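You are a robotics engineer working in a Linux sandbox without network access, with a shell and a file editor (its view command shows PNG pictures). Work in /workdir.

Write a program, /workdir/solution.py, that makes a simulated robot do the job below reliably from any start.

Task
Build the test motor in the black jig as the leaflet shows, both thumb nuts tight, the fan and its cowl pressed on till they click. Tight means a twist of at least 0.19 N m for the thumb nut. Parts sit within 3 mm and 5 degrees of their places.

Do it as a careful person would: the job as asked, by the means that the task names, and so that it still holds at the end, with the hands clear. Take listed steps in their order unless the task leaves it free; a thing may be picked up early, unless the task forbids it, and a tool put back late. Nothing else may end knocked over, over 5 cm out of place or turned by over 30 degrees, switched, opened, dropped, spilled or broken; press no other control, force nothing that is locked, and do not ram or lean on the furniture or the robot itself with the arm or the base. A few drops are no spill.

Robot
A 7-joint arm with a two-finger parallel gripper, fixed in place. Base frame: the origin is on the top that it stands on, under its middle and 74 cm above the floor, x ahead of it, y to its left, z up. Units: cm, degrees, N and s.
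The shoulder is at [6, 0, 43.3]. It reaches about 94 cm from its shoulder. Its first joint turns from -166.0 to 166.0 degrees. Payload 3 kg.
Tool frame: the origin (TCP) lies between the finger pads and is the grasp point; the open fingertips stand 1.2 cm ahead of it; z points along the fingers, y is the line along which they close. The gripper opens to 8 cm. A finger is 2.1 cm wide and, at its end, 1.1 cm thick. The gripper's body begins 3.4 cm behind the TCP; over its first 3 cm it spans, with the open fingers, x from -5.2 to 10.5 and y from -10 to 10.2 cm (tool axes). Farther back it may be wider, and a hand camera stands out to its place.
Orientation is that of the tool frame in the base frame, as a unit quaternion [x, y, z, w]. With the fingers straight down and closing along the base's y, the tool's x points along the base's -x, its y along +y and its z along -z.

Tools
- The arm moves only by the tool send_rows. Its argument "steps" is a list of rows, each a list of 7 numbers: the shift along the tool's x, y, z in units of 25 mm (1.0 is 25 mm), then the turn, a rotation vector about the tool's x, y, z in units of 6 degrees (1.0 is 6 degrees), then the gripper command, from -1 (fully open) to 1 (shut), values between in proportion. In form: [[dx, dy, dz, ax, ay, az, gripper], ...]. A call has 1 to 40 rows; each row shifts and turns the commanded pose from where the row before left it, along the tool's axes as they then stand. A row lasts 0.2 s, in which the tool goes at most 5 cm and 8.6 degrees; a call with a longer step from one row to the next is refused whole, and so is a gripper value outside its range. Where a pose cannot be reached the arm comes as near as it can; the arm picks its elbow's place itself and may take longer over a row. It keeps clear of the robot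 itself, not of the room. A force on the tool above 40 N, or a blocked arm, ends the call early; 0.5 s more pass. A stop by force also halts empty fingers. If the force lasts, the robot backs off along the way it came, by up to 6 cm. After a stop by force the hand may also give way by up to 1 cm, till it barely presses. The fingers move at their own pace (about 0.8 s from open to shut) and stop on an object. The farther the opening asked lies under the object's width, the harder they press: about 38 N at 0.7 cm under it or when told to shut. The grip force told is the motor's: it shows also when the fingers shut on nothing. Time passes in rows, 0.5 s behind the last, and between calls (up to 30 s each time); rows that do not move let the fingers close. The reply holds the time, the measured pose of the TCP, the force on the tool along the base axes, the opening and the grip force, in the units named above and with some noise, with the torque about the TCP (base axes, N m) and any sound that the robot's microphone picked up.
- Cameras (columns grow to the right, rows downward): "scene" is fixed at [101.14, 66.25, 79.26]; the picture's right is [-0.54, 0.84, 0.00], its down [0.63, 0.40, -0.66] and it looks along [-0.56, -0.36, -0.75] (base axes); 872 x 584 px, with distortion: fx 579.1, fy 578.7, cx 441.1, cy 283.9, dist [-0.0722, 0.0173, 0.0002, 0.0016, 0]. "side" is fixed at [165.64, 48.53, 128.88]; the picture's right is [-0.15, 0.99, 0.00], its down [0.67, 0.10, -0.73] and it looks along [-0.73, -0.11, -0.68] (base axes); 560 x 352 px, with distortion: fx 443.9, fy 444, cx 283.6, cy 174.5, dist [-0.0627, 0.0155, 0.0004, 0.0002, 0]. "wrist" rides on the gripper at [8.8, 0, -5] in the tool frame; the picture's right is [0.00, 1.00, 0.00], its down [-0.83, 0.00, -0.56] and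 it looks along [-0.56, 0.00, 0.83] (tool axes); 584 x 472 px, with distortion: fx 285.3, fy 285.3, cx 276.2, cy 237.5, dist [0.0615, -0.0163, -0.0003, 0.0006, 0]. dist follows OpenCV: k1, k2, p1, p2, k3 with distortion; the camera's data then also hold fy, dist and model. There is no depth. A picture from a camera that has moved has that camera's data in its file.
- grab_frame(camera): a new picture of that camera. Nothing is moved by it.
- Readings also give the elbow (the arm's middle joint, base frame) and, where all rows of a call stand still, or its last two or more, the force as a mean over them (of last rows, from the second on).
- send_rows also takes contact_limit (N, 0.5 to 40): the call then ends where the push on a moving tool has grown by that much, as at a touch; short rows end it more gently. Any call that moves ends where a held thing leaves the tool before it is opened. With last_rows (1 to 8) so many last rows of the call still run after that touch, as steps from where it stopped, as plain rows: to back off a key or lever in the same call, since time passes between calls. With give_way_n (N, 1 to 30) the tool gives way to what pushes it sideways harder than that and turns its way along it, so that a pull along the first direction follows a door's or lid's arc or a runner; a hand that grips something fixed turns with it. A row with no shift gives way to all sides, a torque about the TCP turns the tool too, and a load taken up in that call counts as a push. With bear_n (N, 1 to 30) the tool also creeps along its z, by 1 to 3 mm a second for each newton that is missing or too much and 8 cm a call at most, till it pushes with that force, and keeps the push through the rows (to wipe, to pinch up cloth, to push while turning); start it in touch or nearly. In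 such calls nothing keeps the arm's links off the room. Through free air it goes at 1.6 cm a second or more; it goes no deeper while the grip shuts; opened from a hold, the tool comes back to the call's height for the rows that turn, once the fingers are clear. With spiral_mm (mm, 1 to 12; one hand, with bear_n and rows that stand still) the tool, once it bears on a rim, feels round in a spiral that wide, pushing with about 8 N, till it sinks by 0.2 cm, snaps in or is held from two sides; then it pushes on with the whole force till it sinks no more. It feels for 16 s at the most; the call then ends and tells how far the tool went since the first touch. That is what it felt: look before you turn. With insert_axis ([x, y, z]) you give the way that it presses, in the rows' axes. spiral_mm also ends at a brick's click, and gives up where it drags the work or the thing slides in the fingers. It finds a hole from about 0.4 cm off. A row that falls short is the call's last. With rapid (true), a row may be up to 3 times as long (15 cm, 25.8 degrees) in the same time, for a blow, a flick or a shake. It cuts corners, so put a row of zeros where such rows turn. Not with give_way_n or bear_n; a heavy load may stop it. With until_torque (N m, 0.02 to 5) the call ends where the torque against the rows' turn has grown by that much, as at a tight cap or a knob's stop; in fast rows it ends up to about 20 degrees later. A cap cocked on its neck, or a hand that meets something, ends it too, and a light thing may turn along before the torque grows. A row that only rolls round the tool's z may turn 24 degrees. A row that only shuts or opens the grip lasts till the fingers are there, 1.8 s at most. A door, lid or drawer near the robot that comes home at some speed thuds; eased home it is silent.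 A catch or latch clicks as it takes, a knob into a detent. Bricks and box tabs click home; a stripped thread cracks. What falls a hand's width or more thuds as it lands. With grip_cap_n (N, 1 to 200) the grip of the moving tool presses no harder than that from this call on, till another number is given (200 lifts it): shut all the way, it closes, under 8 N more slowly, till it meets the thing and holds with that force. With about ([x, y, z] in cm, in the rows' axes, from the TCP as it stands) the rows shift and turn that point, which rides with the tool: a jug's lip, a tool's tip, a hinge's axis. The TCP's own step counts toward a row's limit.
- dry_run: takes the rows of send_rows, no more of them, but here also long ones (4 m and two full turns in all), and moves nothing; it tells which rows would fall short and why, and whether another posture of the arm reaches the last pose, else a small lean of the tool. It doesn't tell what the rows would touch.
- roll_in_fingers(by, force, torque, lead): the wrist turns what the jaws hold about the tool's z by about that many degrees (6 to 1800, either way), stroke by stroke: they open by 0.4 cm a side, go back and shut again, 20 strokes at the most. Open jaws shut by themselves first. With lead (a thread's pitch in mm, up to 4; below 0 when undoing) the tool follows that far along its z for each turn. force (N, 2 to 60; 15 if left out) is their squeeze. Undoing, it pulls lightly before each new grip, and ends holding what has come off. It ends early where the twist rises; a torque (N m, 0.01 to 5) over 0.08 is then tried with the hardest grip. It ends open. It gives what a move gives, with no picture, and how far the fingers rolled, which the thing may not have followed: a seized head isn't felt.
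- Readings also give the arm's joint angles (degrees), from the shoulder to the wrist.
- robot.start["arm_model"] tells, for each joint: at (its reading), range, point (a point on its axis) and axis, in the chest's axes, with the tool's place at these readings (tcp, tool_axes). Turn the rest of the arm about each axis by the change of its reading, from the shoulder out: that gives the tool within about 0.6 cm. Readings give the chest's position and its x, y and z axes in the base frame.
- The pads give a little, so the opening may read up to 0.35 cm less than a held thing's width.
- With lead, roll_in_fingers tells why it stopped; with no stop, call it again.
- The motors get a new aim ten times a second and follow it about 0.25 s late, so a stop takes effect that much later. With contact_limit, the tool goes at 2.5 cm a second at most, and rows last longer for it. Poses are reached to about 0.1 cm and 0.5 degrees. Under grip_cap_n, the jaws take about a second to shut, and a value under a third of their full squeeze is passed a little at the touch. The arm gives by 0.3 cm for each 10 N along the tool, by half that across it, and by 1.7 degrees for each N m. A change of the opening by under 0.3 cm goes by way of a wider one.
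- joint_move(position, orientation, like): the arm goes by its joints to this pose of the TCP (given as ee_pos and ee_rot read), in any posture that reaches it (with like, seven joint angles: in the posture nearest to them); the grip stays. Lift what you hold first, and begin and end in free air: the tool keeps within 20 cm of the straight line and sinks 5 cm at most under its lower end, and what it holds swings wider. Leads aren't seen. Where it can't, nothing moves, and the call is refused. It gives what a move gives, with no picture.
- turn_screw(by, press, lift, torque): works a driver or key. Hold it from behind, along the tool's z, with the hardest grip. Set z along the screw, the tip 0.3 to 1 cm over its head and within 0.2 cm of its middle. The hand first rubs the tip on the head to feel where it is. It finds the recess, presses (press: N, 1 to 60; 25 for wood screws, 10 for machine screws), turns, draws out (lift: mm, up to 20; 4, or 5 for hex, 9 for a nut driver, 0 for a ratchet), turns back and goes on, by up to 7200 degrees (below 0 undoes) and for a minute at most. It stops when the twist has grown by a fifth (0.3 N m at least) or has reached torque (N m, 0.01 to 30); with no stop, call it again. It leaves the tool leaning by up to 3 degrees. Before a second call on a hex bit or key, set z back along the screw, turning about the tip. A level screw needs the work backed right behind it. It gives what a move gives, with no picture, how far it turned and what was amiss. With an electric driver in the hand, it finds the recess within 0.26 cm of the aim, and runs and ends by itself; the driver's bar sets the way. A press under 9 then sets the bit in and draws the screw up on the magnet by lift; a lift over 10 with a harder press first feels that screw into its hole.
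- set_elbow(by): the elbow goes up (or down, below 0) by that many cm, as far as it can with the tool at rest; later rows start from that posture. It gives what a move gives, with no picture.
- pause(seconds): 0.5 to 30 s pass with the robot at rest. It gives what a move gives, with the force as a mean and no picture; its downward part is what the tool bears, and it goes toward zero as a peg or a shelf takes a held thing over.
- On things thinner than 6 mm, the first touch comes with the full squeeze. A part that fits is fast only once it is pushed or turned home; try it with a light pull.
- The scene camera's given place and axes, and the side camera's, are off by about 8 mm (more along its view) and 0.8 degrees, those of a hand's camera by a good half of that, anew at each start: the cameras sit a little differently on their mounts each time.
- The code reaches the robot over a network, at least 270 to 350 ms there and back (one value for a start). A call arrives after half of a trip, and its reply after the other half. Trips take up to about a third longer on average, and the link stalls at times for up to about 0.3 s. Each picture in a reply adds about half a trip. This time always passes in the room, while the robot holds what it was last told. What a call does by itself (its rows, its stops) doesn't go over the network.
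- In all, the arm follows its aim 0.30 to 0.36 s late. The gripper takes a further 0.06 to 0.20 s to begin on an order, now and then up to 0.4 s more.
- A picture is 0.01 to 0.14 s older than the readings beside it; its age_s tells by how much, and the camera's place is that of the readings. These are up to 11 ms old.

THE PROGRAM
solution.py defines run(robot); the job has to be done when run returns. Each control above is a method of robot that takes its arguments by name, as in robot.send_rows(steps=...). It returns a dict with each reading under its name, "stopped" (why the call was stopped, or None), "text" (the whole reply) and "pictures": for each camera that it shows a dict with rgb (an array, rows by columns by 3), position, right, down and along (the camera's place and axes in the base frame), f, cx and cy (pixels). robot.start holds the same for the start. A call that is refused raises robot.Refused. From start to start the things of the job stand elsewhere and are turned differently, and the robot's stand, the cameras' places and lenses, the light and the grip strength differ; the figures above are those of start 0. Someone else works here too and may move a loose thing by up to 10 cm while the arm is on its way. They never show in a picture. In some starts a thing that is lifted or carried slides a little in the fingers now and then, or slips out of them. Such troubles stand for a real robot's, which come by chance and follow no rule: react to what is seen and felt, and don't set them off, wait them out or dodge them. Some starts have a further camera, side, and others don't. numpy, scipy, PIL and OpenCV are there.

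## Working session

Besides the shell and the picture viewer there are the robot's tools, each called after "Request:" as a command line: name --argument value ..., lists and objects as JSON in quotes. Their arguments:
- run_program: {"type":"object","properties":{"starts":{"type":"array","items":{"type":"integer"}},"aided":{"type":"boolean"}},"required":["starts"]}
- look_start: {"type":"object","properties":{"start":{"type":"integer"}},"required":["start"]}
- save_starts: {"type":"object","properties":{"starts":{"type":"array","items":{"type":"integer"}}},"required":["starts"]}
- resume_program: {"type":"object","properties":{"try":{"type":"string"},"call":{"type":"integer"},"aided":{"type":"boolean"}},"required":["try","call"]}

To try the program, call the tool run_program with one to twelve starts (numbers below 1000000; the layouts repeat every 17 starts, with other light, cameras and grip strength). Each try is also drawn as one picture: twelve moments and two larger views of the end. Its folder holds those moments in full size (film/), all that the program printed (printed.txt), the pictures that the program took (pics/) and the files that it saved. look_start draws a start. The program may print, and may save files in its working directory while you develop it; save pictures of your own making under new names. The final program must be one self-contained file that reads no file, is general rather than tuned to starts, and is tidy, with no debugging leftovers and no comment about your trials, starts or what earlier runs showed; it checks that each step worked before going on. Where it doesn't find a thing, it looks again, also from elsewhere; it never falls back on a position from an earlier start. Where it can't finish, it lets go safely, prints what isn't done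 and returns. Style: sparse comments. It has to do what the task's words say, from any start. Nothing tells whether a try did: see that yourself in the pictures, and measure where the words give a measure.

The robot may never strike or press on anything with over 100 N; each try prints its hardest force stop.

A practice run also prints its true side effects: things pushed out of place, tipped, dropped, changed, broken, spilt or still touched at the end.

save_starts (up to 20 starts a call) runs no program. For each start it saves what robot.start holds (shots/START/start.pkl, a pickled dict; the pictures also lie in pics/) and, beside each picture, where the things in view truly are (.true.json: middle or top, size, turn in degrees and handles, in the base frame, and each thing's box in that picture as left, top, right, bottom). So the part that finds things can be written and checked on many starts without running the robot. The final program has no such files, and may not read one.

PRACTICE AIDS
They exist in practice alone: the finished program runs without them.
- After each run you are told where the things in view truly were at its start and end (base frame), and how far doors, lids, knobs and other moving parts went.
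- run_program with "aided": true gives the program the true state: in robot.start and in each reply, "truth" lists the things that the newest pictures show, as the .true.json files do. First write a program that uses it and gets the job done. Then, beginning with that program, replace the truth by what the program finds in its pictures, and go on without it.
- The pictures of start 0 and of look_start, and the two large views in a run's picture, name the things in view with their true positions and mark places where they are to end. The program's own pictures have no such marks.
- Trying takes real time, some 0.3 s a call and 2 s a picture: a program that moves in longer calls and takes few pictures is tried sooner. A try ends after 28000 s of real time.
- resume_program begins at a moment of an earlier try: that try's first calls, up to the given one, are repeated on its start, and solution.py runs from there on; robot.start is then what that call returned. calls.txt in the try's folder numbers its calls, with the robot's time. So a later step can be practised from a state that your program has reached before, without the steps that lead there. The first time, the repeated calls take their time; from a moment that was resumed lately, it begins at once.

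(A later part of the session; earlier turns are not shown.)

```bash
cd /workdir; cat src/e_plan.py src/f_sight.py
```

```text
# ---------------------------------------------------------------- planning grasps

ANY_HEADING, END_FACES = range(0, 360, 10), ()
ANY_LEAN = 0, -15, 15, -30, 30, -42, 42, -52, -58
RIGHTING_LEANS = -52, -58, -42, 30, 42, -30, 15, -15
REVERSIBLE = "bearing", "stator", "housing"

# The tilt from which a part that is let go still falls upright.
TIPPING = {"front shield": 30, "bearing": 50, "stator": 30, "rotor": 1, "housing": 30, "rear shield": 60, "nut": 12, "fan": 62, "cowl": 42}

# Where a part is gripped (x and z on it), its width there, the hand's headings against its long axis, the height that the
# fingertips stay over, the hand's lean, and how far the jaws are off centre and off square.
# The first grip is the one to mount a part with; the others serve to move it.
Grip = namedtuple("Grip", "x z width headings floor lean aside skew", defaults=[0, 0, 0, 0])
EAR_GRIP = Grip(4.3, 1.4, 2.4, (0, 180))
GRIPS = {
    "front shield": [Grip(STUD, 7.1, 1.1, (90, 270)), Grip(STUD, 7.1, 1.1, (0, 45, 65, 115, 135, 180, 225, 245, 295, 315))],
    "bearing": [Grip(0, 1.45, 2.6, ANY_HEADING)],
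    "stator": [Grip(0, 5.0, 4.6, ANY_HEADING)],
    "rotor": [Grip(0, 9.4, 1.0, ANY_HEADING)],
    "housing": [Grip(0, 6.5, 5.6, ANY_HEADING)],
    "rear shield": [Grip(0, 1.6, 5.7, (0, 180)), Grip(0, 1.6, 5.7, (20, 38, 142, 160, 200, 218, 322, 340)), EAR_GRIP],
    "nut": [Grip(0, 2.7, 2.5, ANY_HEADING)],
    "fan": [Grip(0, 2.25, 1.6, ANY_HEADING, 0.8)],
    "cowl": [Grip(0, 2.3, 5.7, ANY_HEADING)],
}
RIGHTING_GRIPS = {
    "front shield": [Grip(STUD, 6.2, 1.1, ANY_HEADING), Grip(STUD, 4.0, 1.1, ANY_HEADING)],
    "bearing": [Grip(0, 0.9, 2.6, ANY_HEADING), Grip(-0.8, 0.6, 1.2, END_FACES)],
    "stator": [Grip(0, 4.0, 4.6, ANY_HEADING), Grip(0.7, 2.5, 5.0, END_FACES)],
    "rotor": [Grip(0, 9.2, 1.0, ANY_HEADING), Grip(0, 6.0, 3.1, ANY_HEADING), Grip(0, 2.2, 1.0, ANY_HEADING)],
    "housing": [Grip(0, 5.6, 5.6, ANY_HEADING), Grip(1.3, 3.1, 6.2, END_FACES)],
    "rear shield": [EAR_GRIP, Grip(0, 0.8, 5.7, (0, 180))],
    "nut": [Grip(0, 2.6, 2.5, ANY_HEADING), Grip(-0.8, 1.5, 3.0, END_FACES)],
    "fan": [Grip(0, 0.6, 4.2, ANY_HEADING)],
    "cowl": [Grip(0, 2.0, 5.7, ANY_HEADING), Grip(1.3, 1.5, 3.0, END_FACES)],
}


def end_over_end(shape):
    return frame(2 * shape.middle, turn((180, 0, 0)))


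def jaw_lines(part, grip):
    """Points and level directions along which the jaws may close on a part, each with the way its top then points."""
    if grip.headings is END_FACES:
        lines = [(carry(part.pose, vec((0, 0, grip.z)))[0], side * part.pose[:3, 2], UP) for side in (-1, 1)]
    else:
        poses = [part.pose] + [part.pose @ end_over_end(part.shape)] * (part.kind in REVERSIBLE and not part.standing)
        lines = [(carry(pose, vec((end, 0, grip.z)))[0], pose[:3, :3] @ level(angle + 90), pose[:3, 2])
                 for pose, end, angle in product(poses, {grip.x, -grip.x}, grip.headings)]
    return [line for line in lines if abs(line[1][2]) < (0.25 if grip.headings is END_FACES else 0.1)]


def hand_poses(part, grip):
    """Poses of the hand at a part that keep its body clear of it; at a lying part, those that come from its top end."""
    sin, cos = abs(np.sin(np.radians(grip.lean))), np.cos(np.radians(grip.lean))
    depth = 1.2 * cos + 1.05 * sin
    lowest = grip.floor + depth + (0.35 if part.kind == "bearing" and sin > 0.6 else 0.22)
    back = grip.aside - np.sign(grip.lean) * max(1.2 * sin - 1.05 * cos, 0)
    poses = []
    for point, jaws, top in jaw_lines(part, grip):
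        yaw = heading(jaws) - 90 + grip.skew
        height = max(point[2] + (depth + grip.x) * (grip.headings is END_FACES), lowest)
        pose = hand_at(vec(*point[:2], height) + back * level(yaw), yaw, grip.lean)
        inwards = grip.x != EAR_GRIP.x or pose[:2, 2] @ (part.middle - point)[:2] > -0.1
        if inwards and (abs(grip.lean) < 40 or pose[:2, 2] @ top[:2] < 0.1):
            poses.append([shifted(pose, -retreat * pose[:3, 2]) for retreat in ((0,) if part.standing else (0, 0.3, 0.55, 0.8))])
    if not poses:
        return []
    clear = (gaps([part], carry(np.array(poses), HAND[:, :3]), 6.5) - HAND[:, 3]).min(-1) > 0.1
    return [depths[fits.argmax()] for depths, fits in zip(poses, clear) if fits.any()]


def in_fingers(kind, held):
    """Of the poses in the hand that look alike, the one with the part's top to the wrist and its y along the jaws."""
    if kind in REVERSIBLE and held[2, 2] > 0:
        held = held @ end_over_end(SHAPES[kind])
    return held if SHAPES[kind].period else held @ upright(0, 0, 0, heading(held[1, :3]) - 90)


def rests(kind, held):
    """Ways to put a held part down at the origin so that it comes to rest upright or, failing that, lying."""
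    body = np.vstack([HAND, balls(finger_points(4))])
    turns = [np.eye(3)] + [hand_at(UP, 0, lean)[:3, :3] @ held[:3, :3] for lean in sorted(range(-80, 81, 2), key=abs)]
    for aim in (tilt_of(look.rest) for look in LOOKS[kind]):
        last = -np.inf
        for rotation in sorted(turns, key=lambda rotation: abs(tilt_of(rotation) - aim) // 2):
            off = abs(tilt_of(rotation) - aim)
            if last + 7 < off <= (30 if aim else TIPPING[kind]):
                rest = frame(-UP * (SHAPES[kind].lines[:, :3] @ rotation[2]).min() * (aim + off > 0), rotation)
                if (carry(rest @ inverse(held), body[:, :3])[:, 2] - body[:, 3]).min() > 0.15:
                    last = off
                    yield rest


class Reach:
    """A pose of the hand at a part, with a straight way out of it."""

    def __init__(self, arm, part, pose, way, opening, skip):
        self.pose, self.way, self.opening = pose, way, opening
        self.above, self.held = shifted(pose, way), inverse(pose) @ part.pose
        self.joints = arm.postures([shifted(pose, way * share) for share in (0, 0.3, 0.6, 1)])
        self.gap = -np.inf
        if self.joints is not None:
            self.gap = arm.clearance(self.joints, opening, (part, *skip), NO_LOAD).min()
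        for failed in part.mishaps:
            if norm((failed @ inverse(self.held))[:3, 3]) < 0.4 and norm(rotvec(failed[:3, :3].T @ self.held[:3, :3])) < 14:
                self.gap = min(self.gap, 1.5) - 0.85


def ways_out(part, pose, opening):
    """Straight moves that take the open fingers clear of a part: up, or backwards for a leaning hand."""
    directions = [UP]
    if pose[2, 2] > -0.8:
        back = -pose[:3, 2] * (1, 1, 0) / norm(pose[:2, 2])
        directions += [0.6 * UP + 0.8 * back, 0.2 * UP + 0.98 * back]
    between = carry(pose, shell((-1.05, -opening / 2 - 1, -3), (1.05, opening / 2 + 1, 1.2)))
    for direction in directions:
        lengths = np.arange(2, 14, 0.25)
        clear = gaps([part], between + lengths[:, None, None] * direction).min(1) > 1.5
        yield direction * lengths[clear.argmax()]


def best_reach(arm, part, poses, opening, skip=(), enough=1.5):
    """Of some poses of the hand at a part, the one with the most room and the easiest posture; or None."""
    free = arm.hand_clearance(np.reshape(poses, (-1, 4, 4)), opening, (part, *skip), NO_LOAD) > 0
    options = [(pose, arm.posture(pose)) for pose in compress(poses, free)]
    options = [(pose, joints) for pose, joints in options if joints is not None]
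    if not options:
        return None
    joints = np.array([joints for _, joints in options])
    roll = (arm.kinematics.low[6] + arm.kinematics.high[6]) / 2
    strains = 2e-3 * (abs(joints[:, 2]) + abs(joints[:, 4]) / 2 + abs(joints[:, 6] - roll) / 3)
    spaces = arm.clearance(joints, opening, (part, *skip), NO_LOAD)
    merits = np.where(spaces > 0, np.minimum(spaces, enough) - strains, -np.inf)
    best, best_merit = None, -np.inf
    for index in np.argsort(-merits):
        for way in ways_out(part, options[index][0], opening) if merits[index] > best_merit + 0.05 else ():
            reach = Reach(arm, part, options[index][0], way, opening, skip)
            merit = min(reach.gap, enough) - strains[index] - 0.03 * norm(way[:2])
            if reach.gap > 0 and merit > best_merit + 0.05:
                best, best_merit = reach, merit
    return best


def plan_grasp(arm, part, grips, good=0.7, skip=()):
    """The first of the grips with a good gap round it, or else the roomiest; None if there is none."""
    best = None
    for grip in grips:
        width = max(min(grip.width + abs(grip.skew) / 16, 2 * part.shape.reach), grip.width)
        reach = best_reach(arm, part, hand_poses(part, grip), min(width + 1.5, 8), skip)
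        if reach and (not best or reach.gap > best.gap + 0.05):
            best, best.grip = reach, grip
        if best and best.gap > good:
            break
    return best


def righting_grips(part):
    """The grips that can stand a tumbled part up or, if none can, turn it much of the way."""
    grips, tilt = [], tilt_of(part.pose)
    for lean, grip in product(RIGHTING_LEANS, RIGHTING_GRIPS[part.kind]):
        for pose in hand_poses(part, grip._replace(lean=lean))[:1]:
            rest = next(rests(part.kind, in_fingers(part.kind, inverse(pose) @ part.pose)), part.pose)
            grips.append((tilt_of(rest), grip._replace(lean=lean)))
    return [grip for end, grip in grips if end <= TIPPING[part.kind]] or [grip for end, grip in grips if end < tilt - 30]


def any_grip(part):
    """The grips that serve to move a part as it is now, the best first."""
    grips = [grip._replace(lean=lean) for lean in ANY_LEAN for grip in (GRIPS if part.standing else RIGHTING_GRIPS)[part.kind]]
    steep = [grip for grip in grips if abs(grip.lean) < 40]
    grips += [grip._replace(aside=aside) for grip in steep for aside in (-0.55, 0.55) if aside * grip.lean <= 0]
    if part.standing:
        return grips
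    steep = [grip for grip in grips if abs(grip.lean) < 40 and grip.width < 5 and 1 < tilt_of(part.pose) < 170]
    return righting_grips(part) + grips + [grip._replace(skew=skew) for skew in (20, -20, 40, -40) for grip in steep
                                           if abs(skew) * part.shape.reach < 130]


def room(reach):
    return reach.gap if reach else 0.0


Sweep = namedtuple("Sweep", "merit poses joints end")
FREEING = 10


def plan_sweep(arm, part, rake, held):
    """The best way to push a part into the open with the far ear of the rear shield, held so; or None."""
    load = carry(held, rake.shape.lines[::3, :3])
    gripped_end = np.sign(inverse(held)[0, 3])
    others = arm.obstacles((part, rake))
    lengths = np.arange(0, 21.0)
    sweeps = []
    for yaw, side in product(range(0, 360, 10), (-1, 1)):
        push, back = level(yaw + 90) * side, level(yaw) * gripped_end
        places = part.middle * (1, 1, 0) + lengths[:, None] * push
        radius = norm((carry(part.pose, part.shape.lines[:, :3]) - places[0])[:, :2]).max()
        start = raised(upright(*places[0], yaw) @ upright(4.4 * gripped_end, -side * (1.9 + radius)), 0.2) @ inverse(held)
        way_in = [shifted(start, back * distance + UP * height) for distance, height in ((9, 2), (6, 1.7), (3, 1.4), (0, 1.1), (0, 0))]
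        joints = arm.postures(way_in)
        if joints is None or arm.clearance(joints, EAR_GRIP.width, (rake,), load).min() < 0.25:
            continue
        clear = np.minimum(gaps(others, places + UP), inside_bench(arm.bench, places) - 2) - radius
        openness = np.minimum(gaps(others, places + 8 * UP), gaps(others, places + UP) - radius + 1).clip(max=5)
        q, gap = joints[-1], arm.clearance(joints, EAR_GRIP.width, (part, rake), load).min()
        for length, place, spare, merit in list(zip(lengths, places, clear, openness))[1:]:
            end = shifted(start, push * (length + 0.7))
            q = arm.posture(end, q)
            if q is None or spare < min(clear[0], 0.4):
                break
            gap = min(gap, arm.clearance(q, EAR_GRIP.width, (part, rake), load)[0])
            if gap < 0.25:
                break
            if length > 2:
                poses = [way_in[0], *way_in[-2:], end, shifted(end, -push), shifted(end, 0.8 * UP - push)]
                sweeps.append(Sweep(merit + 2 * min(gap, 0.8) - 0.08 * length, poses, joints[0], place))
    here, best = part.pose, None
    for sweep in sorted(sweeps, key=lambda sweep: -sweep.merit)[:12]:
        part.pose = shifted(here, sweep.end - carry(here, part.shape.middle[None])[0] * (1, 1, 0))
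        sweep = sweep._replace(merit=sweep.merit + 10 * min(room(plan_grasp(arm, part, any_grip(part), skip=(rake,))), 0.7))
        best = max(best or sweep, sweep, key=lambda sweep: sweep.merit)
        if best.merit > FREEING:
            break
    part.pose = here
    return best


@contextmanager
def without(things):
    """Plans as if some things were gone."""
    poses = [thing.pose for thing in things]
    for thing in things:
        thing.pose = None
    try:
        yield
    finally:
        for thing, pose in zip(things, poses):
            thing.pose = pose


# ---------------------------------------------------------------- looking

SEARCH_ORDER = ["housing", "stator", "bearing", "nut", "rear shield", "front shield", "cowl", "block", "fan", "rotor"]
# Merits of a match: worth a closer look, enough after that, enough among known things, and enough in any case.
HINT, FAIR, GOOD, CLEAR = 0.04, 0.13, 0.2, 0.3


class Sight:
    """Finds things with the cameras and keeps their poses up to date."""

    def __init__(self, arm):
        self.arm, self.things = arm, arm.things
        self.mount = inverse(arm.measured) @ View(arm.robot.start["pictures"]["wrist"]).pose
        self.bench = None
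        self.unseen = Thing("unseen")
        self.leaflet = Thing("leaflet room")
        self.jig = [Thing("jig"), Thing("jig fittings")]
        self.stand = Thing("stand", np.eye(4))
        self.things += [self.stand, *self.jig, self.leaflet, self.unseen]

    def snap(self, camera="wrist"):
        view = View(self.arm.robot.grab_frame(camera=camera)["pictures"][camera])
        if camera == "wrist":
            view.hand, view.pose = self.arm.pose, self.arm.pose @ self.mount
            for finger in np.split(finger_points(self.arm.width), 2):
                pixels = view.project(carry(view.hand, np.vstack([finger, finger - 2 * UP])))
                cv2.fillConvexPoly(view.free, cv2.convexHull(pixels.astype(np.int32)), 0)
            view.free = cv2.erode(view.free, np.ones((9, 9)))
        return view

    def screens(self, *skip):
        """The things that may hide others."""
        return self.arm.obstacles((self.unseen, self.leaflet, *skip))

    def look_at(self, point, distance, yaw=None, lean=-15, spread=90):
        """A picture of a point from about that distance and direction; None if the arm cannot get there."""
        yaw = heading(point) if yaw is None else yaw
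        changes = [(turned, leant, farther) for turned in range(-spread, spread + 1, 15)
                   for leant in (0, 12, -12, 25, -25, 40) for farther in (0, 5)]
        refusals = 0
        for turned, leant, farther in sorted(changes, key=lambda c: abs(c[0]) / 2 + abs(c[1]) + 4 * c[2]):
            pose = hand_at(point, yaw + turned, lean + leant)
            pose = shifted(pose, -pose[:3, :3] @ (self.mount[:3, 2] * (distance + farther) + self.mount[:3, 3]))
            joints = self.arm.posture(pose)
            if joints is not None and joints[3] < MOST_FOLDED and self.arm.clearance(joints)[0] > 1.5 and refusals < 3:
                try:
                    self.arm.travel(pose, joints)
                    return self.snap()
                except Slipped:
                    raise
                except Failed:
                    refusals += 1
        return None

    def place_bench(self, pose):
        self.bench = self.arm.bench = self.unseen.pose = self.jig[0].pose = self.jig[1].pose = pose

    def find_bench(self):
        """Finds the jig, the leaflet behind it and the wall; gives the leaflet's pose against the jig's."""
        cameras = [name for name in ("scene", "side") if name in self.arm.robot.start["pictures"]]
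        for aside in (0, 0, 25, -50):
            if aside:
                self.arm.jump(upright(0, 0, 0, aside) @ raised(self.arm.pose, max(42 - self.arm.pose[2, 3], 0)))
            for view in map(self.snap, cameras):
                merit, jig, _ = search(SHAPES["jig"], grid(upright(40, 0), 70, 130, 0.5), [view], count=3)
                if merit < 0.25:
                    continue
                bench = max((jig, jig @ upright(0, 0, 0, 180)),
                            key=lambda pose: view.colour("mat", view.project(grid(pose @ upright(0, 23), 80, 6, 1))).mean())
                merit, leaflet, _ = search(SHAPES["leaflet"], grid(bench @ upright(0, 27), 60, 22, 0.7), [view], count=3,
                                           yaws=heading(bench[:3, 0]) + np.arange(-20, 21, 4))
                if merit > 0.15:
                    self.place_bench(bench)
                    self.leaflet.pose = shifted(leaflet, -2 * bench[:3, 1])
                    self.things.append(Thing("wall", bench))
                    return inverse(bench) @ leaflet
        raise Failed("the jig and the leaflet were not found")

    def survey(self):
        outwards = np.sign(self.bench[:3, 0] @ self.bench[:3, 3])
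        out = heading(self.bench[:3, 0] * outwards)
        stops = [(0, -3, 0), (20, -3, 0), (36, -3, 0), (36, 15, 0), (20, 15, 0), (0, 15, 0),
                 (-12, 15, 180), (-28, 15, 180), (-28, -3, 180), (-12, -3, 180)]
        views = [self.look_at(carry(self.bench, vec((along * outwards, across, 0)))[0], 36, out + turned, -12)
                 for along, across, turned in stops]
        return [view for view in views if view]

    def under_stand(self):
        views = [self.look_at(vec(x, y, 0), 34, yaw, 22) for x, y, yaw in ((13, 0, 180), (12, 12, 215), (8, 17, 255))]
        return [view for view in views if view]

    def calibrate(self, views):
        """Measures the jig's pose and the hand camera's place on its mount together."""
        shape, fittings = self.jig[0].shape, self.jig[1]
        corners = shell((-7.5, -3.5, 3), (7.5, 3.5, 3), 7.5)
        seen = []
        for view in views:
            if view.shows(view.project(carry(self.bench, corners))).mean() > 0.8:
                merit, pose, _ = search(shape, grid(self.bench, 9, 9, 0.4), [view], count=1,
                                        yaws=heading(self.bench[:3, 0]) + np.arange(-8, 9, 4))
                if merit > 0.05:
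                    fittings.pose = pose
                    pose, support, _ = fit(shape, pose, [view], (0.5, 0.5, 0.5, 1, 1, 2), [fittings], (6, 4, 3, 2))
                    if support > 0.3:
                        seen.append((view, view.project(carry(pose, corners))))
        if len(seen) < 4:
            raise Failed("the hand camera did not see the jig often enough")

        def misses(x):
            points = carry(self.bench @ upright(x[0], x[1], 0, x[2]), corners)
            return np.ravel([view.project(points, view.hand @ nudged(self.mount, x[3:])) - pixels for view, pixels in seen])

        x = least_squares(misses, np.zeros(9), loss="soft_l1").x
        self.place_bench(self.bench @ upright(x[0], x[1], 0, x[2]))
        self.mount = nudged(self.mount, x[3:])
        for view in views:
            view.pose = view.hand @ self.mount
        pose, _, change = fit(shape, self.bench, views, (1, 1, 0, 0, 0, 2), [fittings], (3, 2, 1.5, 1.5),
                              mount_slack=(0.4, 0.4, 0.4, 0.6, 0.6, 0.6))
        self.place_bench(pose)
        self.mount = self.mount @ change

    def explore(self):
        """Finds the fixtures and all parts."""
        leaflet = self.find_bench()
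        views = self.survey()
        out = heading(self.bench[:3, 3])
        for turned, lean in (110, -10), (55, -35), (0, 10), (-55, -35), (-110, -10), (180, -30):
            views += filter(None, [self.look_at(self.bench[:3, 3] + 3 * UP, 22, out + turned, lean, 30)])
        self.calibrate(views)
        rough = self.bench @ leaflet
        fine, support, _ = fit(SHAPES["leaflet"], rough, views, (2, 2, 0, 0, 0, 3), self.screens(), (20, 10, 3, 2))
        self.leaflet.pose = fine if support > 0.55 else shifted(rough, -1.5 * self.bench[:3, 1])
        for more, least in product((list, self.under_stand), (CLEAR, GOOD)):
            views += more() if self.missing() and least == CLEAR else []
            for thing in self.missing():
                match = self.match(thing, [thing.shape], [self.mat()], views)
                thing.pose = match.pose if match.merit > least else None
        for thing in self.missing():
            self.hunt(thing, [thing.shape], [self.mat()], views)
        self.unseen.pose = None

    def mat(self):
        """The places on the mat that nothing takes up."""
        places = grid(self.bench @ upright(0, 7), 108, 48, 0.4)
        screens = self.screens()
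        places = places[(gaps(screens, places + 0.7 * UP, 1.0) > 0.6) & (gaps([self.leaflet], places) > -1.5)]
        return places[gaps([other for other in screens if other.kind == "rotor"], places + 5 * UP, 1.0) > 0.6]

    def missing(self):
        things = [thing for thing in self.things if thing.pose is None and thing.kind in SEARCH_ORDER]
        return sorted(things, key=lambda thing: SEARCH_ORDER.index(thing.kind))

    def match(self, thing, looks, regions, views):
        return best_match(search(look, places, views, self.screens(thing)) for look in looks for places in regions)

    def examine(self, thing, looks, regions, point, views):
        """The best match round a point in closer pictures, also for a thing that has come to rest on another."""
        screens = self.screens(thing)
        views = facing(self.look_round(point, 22) + views, point, [self.stand])[:3]
        resting = self.match(thing, looks, [places[norm(places[:, :2] - point[:2]) < 7] for places in regions], views)
        if 0 < resting.merit < 1.5 * CLEAR:
            resting = best_match([resting, loosened(resting, views, screens, False)])
        if resting.merit > CLEAR * (1 if resting.shape is looks[0] else 1.4) or len(looks) == 1:
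            return resting
        places = np.vstack([grid(frame((*point[:2], height)), 11, 11, 0.5) for height in np.arange(0, 4.1, 0.8)])
        matches = [search(look, places, views, screens) for look in looks]
        propped = best_match(loosened(match, views, screens, True) for match in [resting, *matches] if match.merit > 0)
        return propped if propped.merit > 1.2 * resting.merit + 0.03 else resting

    def hunt(self, thing, looks, regions, views):
        """Follows up the best matches for a thing; tells whether it was found."""
        for _ in range(3):
            match = self.match(thing, looks, regions, views)
            if match.merit < HINT:
                break
            point = carry(match.pose, match.shape.middle[None])[0]
            if match.merit < CLEAR or match.shape is not looks[0]:
                match = self.examine(thing, looks, regions, point, views)
            if match.merit > FAIR:
                thing.pose, thing.shape = match.pose, match.shape
                return True
            regions = [places[norm(places[:, :2] - point[:2]) > 5] for places in regions]
        return False

    def recognise(self, part, view):
        """How well a view shows a part near its last pose, and the pose that it shows."""
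        screens, spin = self.screens(part), 6 * bool(part.shape.period)
        pose, support = (refit if spin else fit)(part.shape, part.pose, [view], (0.6, 0.6, 0, 0, 0, spin), screens,
                                                 (16, 3, 2, 1.5))[:2]
        return support * max(likeness(part.shape, pose[None], [view])[0], 0.3 * (not part.standing)), pose

    def in_view(self, part, view):
        points = carry(part.pose, part.shape.spots[0][1])
        return view.shows(view.project(points)).mean() > 0.8 and behind(self.screens(part), view.eye, points).mean() < 0.3

    def review(self, view, target):
        """Checks the loose parts in a view and finds those that were moved; tells whether all had stayed."""
        doubted = []
        for part in self.screens() if view else ():
            if part.loose and norm(part.middle - view.eye) < 42 and self.in_view(part, view):
                merit, pose = self.recognise(part, view)
                if merit < 1.5 * HINT:
                    doubted.append((part, part.middle))
                elif part is target:
                    part.pose = pose
        for part, middle in doubted:
            self.find_again(part, [middle])
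        return all(norm(part.middle - middle) < 0.5 for part, middle in doubted)

    def find_again(self, part, trail, ledges=NO_LOAD):
        """Looks for a part from two sides along a trail, then all over the bench and under the stand."""
        part.pose, self.unseen.pose = None, self.bench
        try:
            self.arm.rise()
            spots = np.linspace(trail[0], trail[-1], int(norm(trail[-1] - trail[0]) / 18) + 1) * (1, 1, 0)
            views = [view for spot in spots for view in self.look_round(spot, 34)]
            for more, farthest in (list, 16), (self.survey, np.inf), (self.under_stand, np.inf):
                views += more()
                regions = [places[norm(places[:, None, :2] - spots[:, :2]).min(1) < farthest] for places in (self.mat(), ledges)]
                if self.hunt(part, LOOKS[part.kind], regions, views):
                    return
        finally:
            self.unseen.pose = None
        raise Failed(f"the {part.kind} was not found")

    def look_round(self, point, distance):
        """Pictures of a point from two sides; from low down if it lies under the stand."""
        if behind([self.stand], point + 30 * UP, point[None])[0]:
            views = [self.look_at(point, 32, heading(vec(-10, 0, 0) - point) + turned, 25, 15) for turned in (-20, 20)]
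        else:
            views = [self.look_at(point, distance, heading(point) + turned, -15) for turned in (-50, 50)]
        return [view for view in views if view]

    def in_hand(self, part, held):
        """The part's pose in the fingers, which let it slide and turn between them only, and the fit's support."""
        view, spin, screens = self.snap(), 6 * bool(part.shape.period), self.screens(part)
        stayed = fit(part.shape, view.hand @ held, [view], (0.3, 0.03, 0.3, 0, 0, spin), screens, (8, 4, 3, 2), rest=held)[:2]
        slid = refit(part.shape, view.hand @ held, [view], (0.5, 0.03, 0.6, 0.3, 6, spin), screens, (24, 10, 4, 3, 2), held)
        doubt = min(1.3 + 0.015 * (180 - tilt_of(held)), 2)  # a part that is held aslant shows its tilt poorly
        pose, support = slid if slid[1] > doubt * stayed[1] else stayed
        seen = inverse(view.hand) @ pose
        ray, shift = self.mount[:3, 3] / norm(self.mount[:3, 3]), (seen @ inverse(held))[:3, 3]
        if norm(np.cross(ray, shift)) < 0.15:
            seen = shifted(seen, -ray * (ray @ shift))
        return seen, support

    def in_seat(self, part):
        """Where a part that was just put in shows from two sides and from here; None if it does not show."""
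        views, spin = [self.snap(), *self.look_round(part.middle, 21)], 3 * bool(part.shape.period)
        pose, support, _ = fit(part.shape, part.pose, views, (0.4, 0.4, 0.4, 3, 3, spin), self.screens(part), (16, 4, 3, 2))
        return pose if support > 0.3 else None


def offset(shape, pose, other, depth=np.inf):
    """How far a part's edges, to a depth under its top, lie apart in two poses, but for turns that its shape allows."""
    change, points = inverse(other) @ pose, shape.lines[shape.lines[:, 2] > shape.height - depth, :3]
    yaw = heading(change[:3, 0])
    change = change @ upright(0, 0, 0, (wrap(yaw, shape.period) if shape.period else 0) - yaw)
    return np.percentile(norm(carry(change, points) - points), 90)
```

```bash
cd /workdir; cat src/g_job.py
```

```text
# ---------------------------------------------------------------- the job

# The leaflet's steps: the part, its seat in the jig (x and the height of its foot),
# how far above the seat its close fit begins, how far above it a light push may end, and the hand's lean.
Step = namedtuple("Step", "kind x z entry play lean", defaults=[0.27, 0])
STEPS = [
    Step("front shield", 0, 3.0, 0.7),
    Step("bearing", 0, 3.75, 0.55, 0.47, -52),
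    Step("stator", 0, 4.0, 0.3),
    Step("rotor", 0, 1.6, 3.4),
    Step("bearing", 0, 9.25, 3.65),
    Step("housing", 0, 4.0, 5.0),
    Step("rear shield", 0, 9.9, 3.0),
    Step("nut", STUD, 11.2, 1.2, 0.87),
    Step("nut", -STUD, 11.2, 1.2, 0.87),
    Step("fan", 0, 11.6, 1.3, 0.77),
    Step("cowl", 0, 11.2, 0.5, 0.37),
]
NUT_TORQUE, PROOF_TORQUE = 0.27, 0.24
FASTENED = "nut", "fan", "cowl"
SEATED = 0.42
RAKE_LEANS = -52, -42, 30, 15


class Job:
    def __init__(self, robot):
        self.parts = [Thing(step.kind, loose=True) for step in STEPS]
        self.arm = Arm(robot, [*self.parts, Thing("block")])
        self.sight = Sight(self.arm)
        self.motor = []
        self.base = None
        self.part = self.held = self.taken = self.width = None

    def build(self):
        self.sight.explore()
        self.base = self.sight.bench
        for step in STEPS[len(self.motor):]:
            if step.kind in ("front shield", "rear shield"):
                self.persist(self.prepare)
            self.persist(self.add, step)

    def persist(self, action, *arguments):
        for tries_left in range(6, -1, -1):
            try:
                self.tidy()
                return action(*arguments)
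            except Failed as trouble:
                if not tries_left:
                    raise
                print(f"Trying again: {trouble}.")

    def tidy(self):
        """After a mishap, puts down what is held, or finds what was lost."""
        arm, part = self.arm, self.part
        if part and arm.width < 0.3:
            trail, self.part, arm.load = arm.trail, None, NO_LOAD
            arm.grip(8)
            self.sight.find_again(part, trail, self.ledges(part))
        elif part:
            self.set_down()
        for part in self.parts:
            if part.pose is None:
                self.sight.find_again(part, [self.base[:3, 3]], self.ledges(part))

    def ledges(self, part):
        """Places over the bench where a part may have been caught."""
        seats = [raised(self.base @ upright(step.x, 0, step.z), height)[:3, 3] for step in STEPS if step.kind == part.kind
                 for height in np.arange(0, step.entry + 0.5, 0.3)]
        return np.vstack([seats, grid(raised(self.base, 3), 14, 6, 0.4), grid(raised(self.base, 4), 10, 5, 0.4)])

    def prepare(self):
        """Brings out the parts that the hand could not get at when their turn comes."""
        motor = Thing("motor")
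        self.arm.things.append(motor)
        try:
            for index, part in enumerate(self.parts):
                for _ in range(8 * part.loose):
                    motor.pose = self.base if index > 2 else None
                    reach = plan_grasp(self.arm, part, any_grip(part), good=0.4, skip=self.parts[:index])
                    motor.pose = None
                    if room(reach) > 0.4 or self.bring_out(part):
                        break
        finally:
            self.arm.things.remove(motor)

    def add(self, step):
        seat = self.base @ upright(step.x, 0, step.z)
        part = min((part for part in self.parts if part.loose and part.kind == step.kind),
                   key=lambda part: offset(part.shape, part.pose, seat))
        if step.kind in FASTENED or offset(part.shape, part.pose, seat, 5) > SEATED:
            self.fetch(step.kind, GRIPS[step.kind][0]._replace(lean=step.lean))
            part = self.part
            self.mount(step, seat)
        if step.kind not in FASTENED:
            self.inspect(part, seat)
        part.loose = False
        self.motor.append(part)

    def fetch(self, kind, grip):
        """Takes a part with a grip, first moving it to a clear place where that needs it."""
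        for _ in range(8):
            parts = [part for part in self.parts if part.loose and part.kind == kind]
            parts = [part for part in parts if part.middle[2] > 3 and norm((part.middle - self.base[:3, 3])[:2]) < 8] or parts
            rooms = [room(plan_grasp(self.arm, part, [grip])) * part.standing for part in parts]
            if max(rooms) <= 0.5:
                self.bring_out(max(parts, key=lambda part: room(plan_grasp(self.arm, part, any_grip(part)))), grip)
            elif self.pick(parts[np.argmax(rooms)], [grip]):
                return
        raise Failed(f"the {kind} could not be taken")

    def bring_out(self, part, grip=None):
        """One move towards having a part stand in a clear place; tells whether it does now."""
        def graspable():
            return room(plan_grasp(self.arm, part, any_grip(part), good=0.25)) > 0.25

        if graspable():
            if self.pick(part):
                self.set_down(grip)
                return part.standing
            return False
        others = sorted((other for other in self.parts if other.loose and other is not part and other.pose is not None),
                        key=lambda other: norm(other.middle - part.middle))
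        for plan, count in product((graspable, lambda: self.rake_grip(part)), range(5)):
            with without([other for other in others[:count] if plan is graspable or other.kind != "rear shield"]):
                found = plan()
            if found and count:
                self.bring_out(others[count - 1])
            elif found:
                self.rake(part, found)
            if found:
                return False
        raise Failed(f"the hand cannot get at the {part.kind}")

    def rake_grip(self, part):
        """The grip to hold the rear shield with, so that it can push a part into the open; or None."""
        rake = next(other for other in self.parts if other.kind == "rear shield")
        model = Thing(rake.kind, np.eye(4))
        for lean in RAKE_LEANS if rake.loose and rake is not part else ():
            grip = EAR_GRIP._replace(lean=lean)
            sweep = plan_sweep(self.arm, part, rake, inverse(hand_poses(model, grip)[0]))
            if sweep and sweep.merit > FREEING:
                return grip
        return None

    def rake(self, part, grip):
        """Pushes a part out from under the stand with the rear shield."""
        arm, sight = self.arm, self.sight
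        if not sight.review(sight.look_at(part.middle, 30, heading(-part.middle), 25), part):
            return
        self.fetch("rear shield", grip)
        self.check_hold()
        sweep = plan_sweep(arm, part, self.part, self.held)
        if not sweep:
            raise Failed(f"the {part.kind} cannot be pushed out")
        start = part.middle
        outside, beside, *stroke = sweep.poses
        arm.travel(outside, sweep.joints)
        if self.check_hold() > 0.5:
            raise Failed("the rear shield slid in the fingers")
        if not arm.slide(beside, 0.6, contact_limit=7):
            arm.slide(outside)
            raise Failed("the rear shield met something on its way in")
        for pose in stroke:
            arm.slide(pose, 0.6, contact_limit=7)
        part.pose = shifted(part.pose, sweep.end - start * (1, 1, 0))
        self.set_down()
        sight.find_again(part, [sweep.end])

    def pick(self, part, grips=None):
        """Grips and lifts a part; tells whether that worked."""
        arm, sight = self.arm, self.sight
        if not sight.review(sight.look_at(part.middle, 28), part):
            return False
        reach = plan_grasp(arm, part, grips or any_grip(part))
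        if not reach:
            return False
        part.mishaps.append(reach.held)
        arm.grip(reach.opening)
        arm.travel(reach.above, reach.joints[-1])
        middle = part.middle
        if not sight.review(sight.snap(), part):
            part.mishaps.pop()
            return False
        pose = part.pose @ inverse(reach.held)
        if norm(rotvec(pose[:3, :3].T @ reach.pose[:3, :3])) > 12:
            pose = shifted(reach.pose, part.middle - middle)
        arm.travel(shifted(pose, reach.way), reach.joints[-1])
        if arm.slide(pose, 0.5, contact_limit=5):
            arm.grip(0)
        if arm.opening or arm.width < 0.5 or abs(arm.width + 0.12 - reach.grip.width) > 0.3 + abs(reach.grip.skew) / 16:
            arm.grip(reach.opening)
            arm.slide(shifted(pose, reach.way))
            sight.find_again(part, [part.middle])
            return False
        self.take(part, reach)
        if not arm.slide(raised(pose, 0.5), 0.25, contact_limit=8):
            self.let_go(reach)
            raise Failed(f"the {part.kind} is stuck")
        arm.slide(shifted(arm.pose, reach.way), 1.0)
        return True

    def take(self, part, reach):
        self.part, self.taken, self.width = part, in_fingers(part.kind, reach.held), reach.grip.width
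        part.pose, part.shape, part.mishaps = None, SHAPES[part.kind], []
        self.hold(self.taken)

    def hold(self, held):
        self.held = held
        self.arm.load = carry(held, self.part.shape.lines[::3, :3])

    def check_hold(self):
        """Measures how the part lies in the fingers; gives how far it has shifted since the last time."""
        before = self.held
        held, support = self.sight.in_hand(self.part, before)
        if support < 0.2:
            return np.inf
        self.hold(held)
        return offset(self.part.shape, held, before)

    def holds_well(self):
        """Whether the part lies in the fingers nearly as it was taken; a nut has to lie along the wrist's axis."""
        x, _, z = (self.held @ inverse(self.taken))[:3, 3]
        tilt = tilt_of(inverse(self.taken) @ self.held)
        return abs(z) < 0.7 and (abs(x) < 0.25 and tilt < 4 if self.part.kind == "nut" else abs(x) < 0.6 and tilt < 10)

    def plan_release(self, pose, skip=(), spare=1.0, yaws=None):
        """The roomiest way to hold the part at a pose, with the turns that its shape allows."""
        part = self.part
        part.pose = pose
        poses = [pose @ upright(0, 0, 0, yaw) @ inverse(self.held) for yaw in yaws or range(0, 360, part.shape.period or 10)]
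        reach = best_reach(self.arm, part, poses, min(self.width + spare, 8), skip)
        part.pose = None
        return reach

    def let_go(self, reach):
        arm, part = self.arm, self.part
        part.pose, arm.load, self.part = arm.pose @ self.held, NO_LOAD, None
        arm.grip(reach.opening)
        arm.slide(shifted(arm.pose, reach.way), 1.0)

    def clear_places(self):
        bench, things = self.sight.bench, self.arm.obstacles()
        places = grid(bench @ upright(0, 4), 76, 28, 2.0)
        space = np.minimum(gaps(things, places + UP, 13.0), gaps(things, places + 6.5 * UP, 13.0))
        space = np.minimum(space, gaps([Thing("motor", bench)], places + 6.5 * UP, 15.0) - 2)
        merit = (space - 0.05 * norm(places - self.arm.pose[:3, 3]) - 0.6 * np.maximum(abs(norm(places) - 54) - 14, 0)
                 - np.maximum(11.5 - inside_bench(bench, places), 0))
        return peaks(spread(places, [heading(bench[:3, 0])]), (merit + 30) * (space > 2.2), 50, 3.9)

    def plan_set_down(self, grip):
        """A place for the held part, as nearly upright as the hand can turn it, where it can be taken again."""
        part, places = self.part, self.clear_places()
        if next(rests(part.kind, self.held), None) is None:
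            self.hold(self.taken)
        for rest in rests(part.kind, self.held):
            tilt, best, best_gap = tilt_of(rest), None, 0.3
            later = Thing(part.kind, rest if tilt > TIPPING[part.kind] else np.eye(4))
            grips, settled = [grip] if later.standing else righting_grips(later)[:3], later.pose
            for index, (place, yaw) in enumerate(product(places, range(0, 360 if tilt else part.shape.period or 1, 45))):
                place = place @ upright(0, 0, 0, yaw)
                space = gaps(self.arm.obstacles(), carry(place @ rest, part.shape.lines[:, :3])).min() - 0.6
                reach = space > best_gap and self.plan_release(place @ rest, (), 1.5, [0] if tilt else None)
                if room(reach) > best_gap:
                    later.pose = place @ settled
                    gap = min(space, reach.gap, max(room(plan_grasp(self.arm, later, grips)), 0.35))
                    if gap > best_gap:
                        best, best_gap = reach, gap
                if best_gap > max(1.2 - 0.03 * index, 0.75):
                    break
            if best:
                return best
        raise Failed(f"there is no clear place for the {part.kind}")

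    def set_down(self, grip=None):
        arm, part = self.arm, self.part
        self.check_hold()
        reach = self.plan_set_down(grip or GRIPS[part.kind][0])
        planned = reach.pose @ self.held
        arm.travel(raised(reach.pose, 2))
        self.check_hold()
        goal = planned @ inverse(self.held)
        arm.jump(raised(goal, 2))
        arm.lower(goal[2, 3] - 0.8, 0.15, 3)
        self.let_go(reach)
        part.pose = planned
        if tilt_of(planned) > 1:
            self.sight.find_again(part, [part.middle])

    def mount(self, step, seat):
        arm, part = self.arm, self.part
        top = max([3.7] + [other.pose[2, 3] + other.shape.height for other in self.motor])
        lift = top + 1.2 - step.z
        skip, spare, yaws = (self.motor[:1], 0.7, (90, 270)) if step.lean else ((), 1.2, None)
        reach = self.plan_release(seat, skip, spare, yaws)
        if not reach:
            raise Failed(f"there is no room for the hand with the {part.kind}")
        seat = reach.pose @ self.held
        for attempt in range(4):
            arm.travel(raised(reach.pose, lift))
            reach = self.check_hold() < np.inf and self.holds_well() and self.plan_release(seat, skip, spare, [0])
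            if not reach:
                raise Failed(f"the {part.kind} slid in the fingers")
            arm.jump(raised(reach.pose, lift))
            if self.insert(step, reach.pose, attempt > 0):
                break
            arm.slide(raised(arm.pose, reach.pose[2, 3] + lift - arm.pose[2, 3]), 0.5)
        else:
            raise Failed(f"the {part.kind} did not go in")
        if step.kind == "nut" and not self.tighten(reach, seat):
            self.unscrew()
            raise Failed("the nut did not get tight on its seat")
        reach.way = UP * (max(top, step.z + part.shape.height) + 3.2 - reach.pose[2, 3])
        self.let_go(reach)
        part.pose = seat

    def insert(self, step, goal, feel):
        """Lowers the held part into its seat, if need be feeling round for it; tells whether it got there."""
        arm, depth = self.arm, goal[2, 3]

        def sinks(force):
            return arm.lower(depth - 0.5, 0.25, force) - 0.5 < step.play

        arm.clicked = False
        if arm.slide(raised(goal, step.entry + 0.5), 0.5, contact_limit=5):
            arm.jump(raised(goal, step.entry + 0.5))
        if not (sinks(4) or sinks(7)):
            if not feel:
                return False
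            arm.rows([[0] * 6] * 3, bear_n=8, spiral_mm=4, insert_axis=(-UP @ arm.pose[:3, :3]).tolist())
            arm.pose = frame(arm.measured[:3, 3], arm.pose[:3, :3])
            if not sinks(4) or step.entry < 3.2 and not arm.clicked and self.check_hold() > 0.35:
                return False
        if step.kind in ("fan", "cowl"):
            arm.lower(depth - 1.0, 0.15, 10 if arm.clicked else 22)
            return arm.clicked
        return True

    def tighten(self, reach, seat):
        """Runs a nut down and proves its twist with a slow turn; tells whether it is tight and on its seat."""
        arm = self.arm
        for count in range(12):
            arm.roll(by=1800, lead=1, torque=NUT_TORQUE, force=25)
            due = count > 1 or "twist" in arm.stopped
            self.unwind(reach)
            if due:
                arm.grip(0)
                arm.rows([[0, 0, 0, 0, 0, 0.15]] * 40, until_torque=PROOF_TORQUE)
                arm.pose = arm.measured
                if "torque" in arm.stopped:
                    self.hold(inverse(arm.pose) @ seat)
                    self.check_hold()
                    return (arm.pose @ self.held)[2, 3] < seat[2, 3] + SEATED
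        return False

    def unwind(self, reach):
        """Turns the open fingers back round the nut, so that the wrist has room for the next turn."""
        arm = self.arm
        arm.grip(reach.opening + 0.4)
        arm.slide(arm.pose @ upright(0, 0, 0, np.clip(reach.joints[0][6] - arm.joints[6], -170, 170)), contact_limit=5)
        arm.pose = arm.measured
        arm.slide(reach.pose, 0.3, contact_limit=5)

    def unscrew(self):
        arm = self.arm
        for _ in range(8):
            arm.roll(by=-1800, lead=-1, force=40)
            if arm.width < self.width + 0.3:
                break
        arm.grip(0)
        self.hold(self.taken)
        arm.slide(raised(arm.pose, 2.5), 0.5, contact_limit=6)

    def inspect(self, part, seat):
        arm, sight = self.arm, self.sight
        arm.grip(8)
        arm.jump(arm.pose)
        part.pose = sight.in_seat(part)
        if part.pose is None or offset(part.shape, part.pose, seat, 5) > SEATED:
            raise Failed(f"the {part.kind} does not sit in its place")
        part.pose = seat @ upright(0, 0, 0, 180 * (part.pose[:3, 0] @ seat[:3, 0] < 0))
        if part.kind == "front shield":
            views = [sight.look_at(part.middle, 19, heading(seat[:3, 0]) + turned, -25) for turned in (-60, 60)]
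            part.pose, _, _ = fit(part.shape, seat, list(filter(None, views)), (0.3, 0.3, 0, 0, 0, 3),
                                  sight.screens(part), (16, 4, 3, 2))
            self.base = raised(part.pose, -seat[2, 3])

    def withdraw(self, home):
        """Puts down what is still held and takes the hand away."""
        arm = self.arm
        for _ in range(3):
            with suppress(Failed):
                if self.part and arm.width > 0.3:
                    self.set_down()
        if self.part:
            with suppress(Failed):
                arm.lower(0, 0.5, 3)
            arm.load = NO_LOAD
            arm.grip(min(self.width + 1.5, 8))
        with suppress(Failed):
            if arm.bench is not None:
                arm.rise()
                arm.travel(home)


def run(robot):
    job = Job(robot)
    home = job.arm.pose
    try:
        job.build()
    except Failed as trouble:
        print(f"Not done: {', '.join(step.kind for step in STEPS[len(job.motor):])} ({trouble}).")
    job.withdraw(home)
```

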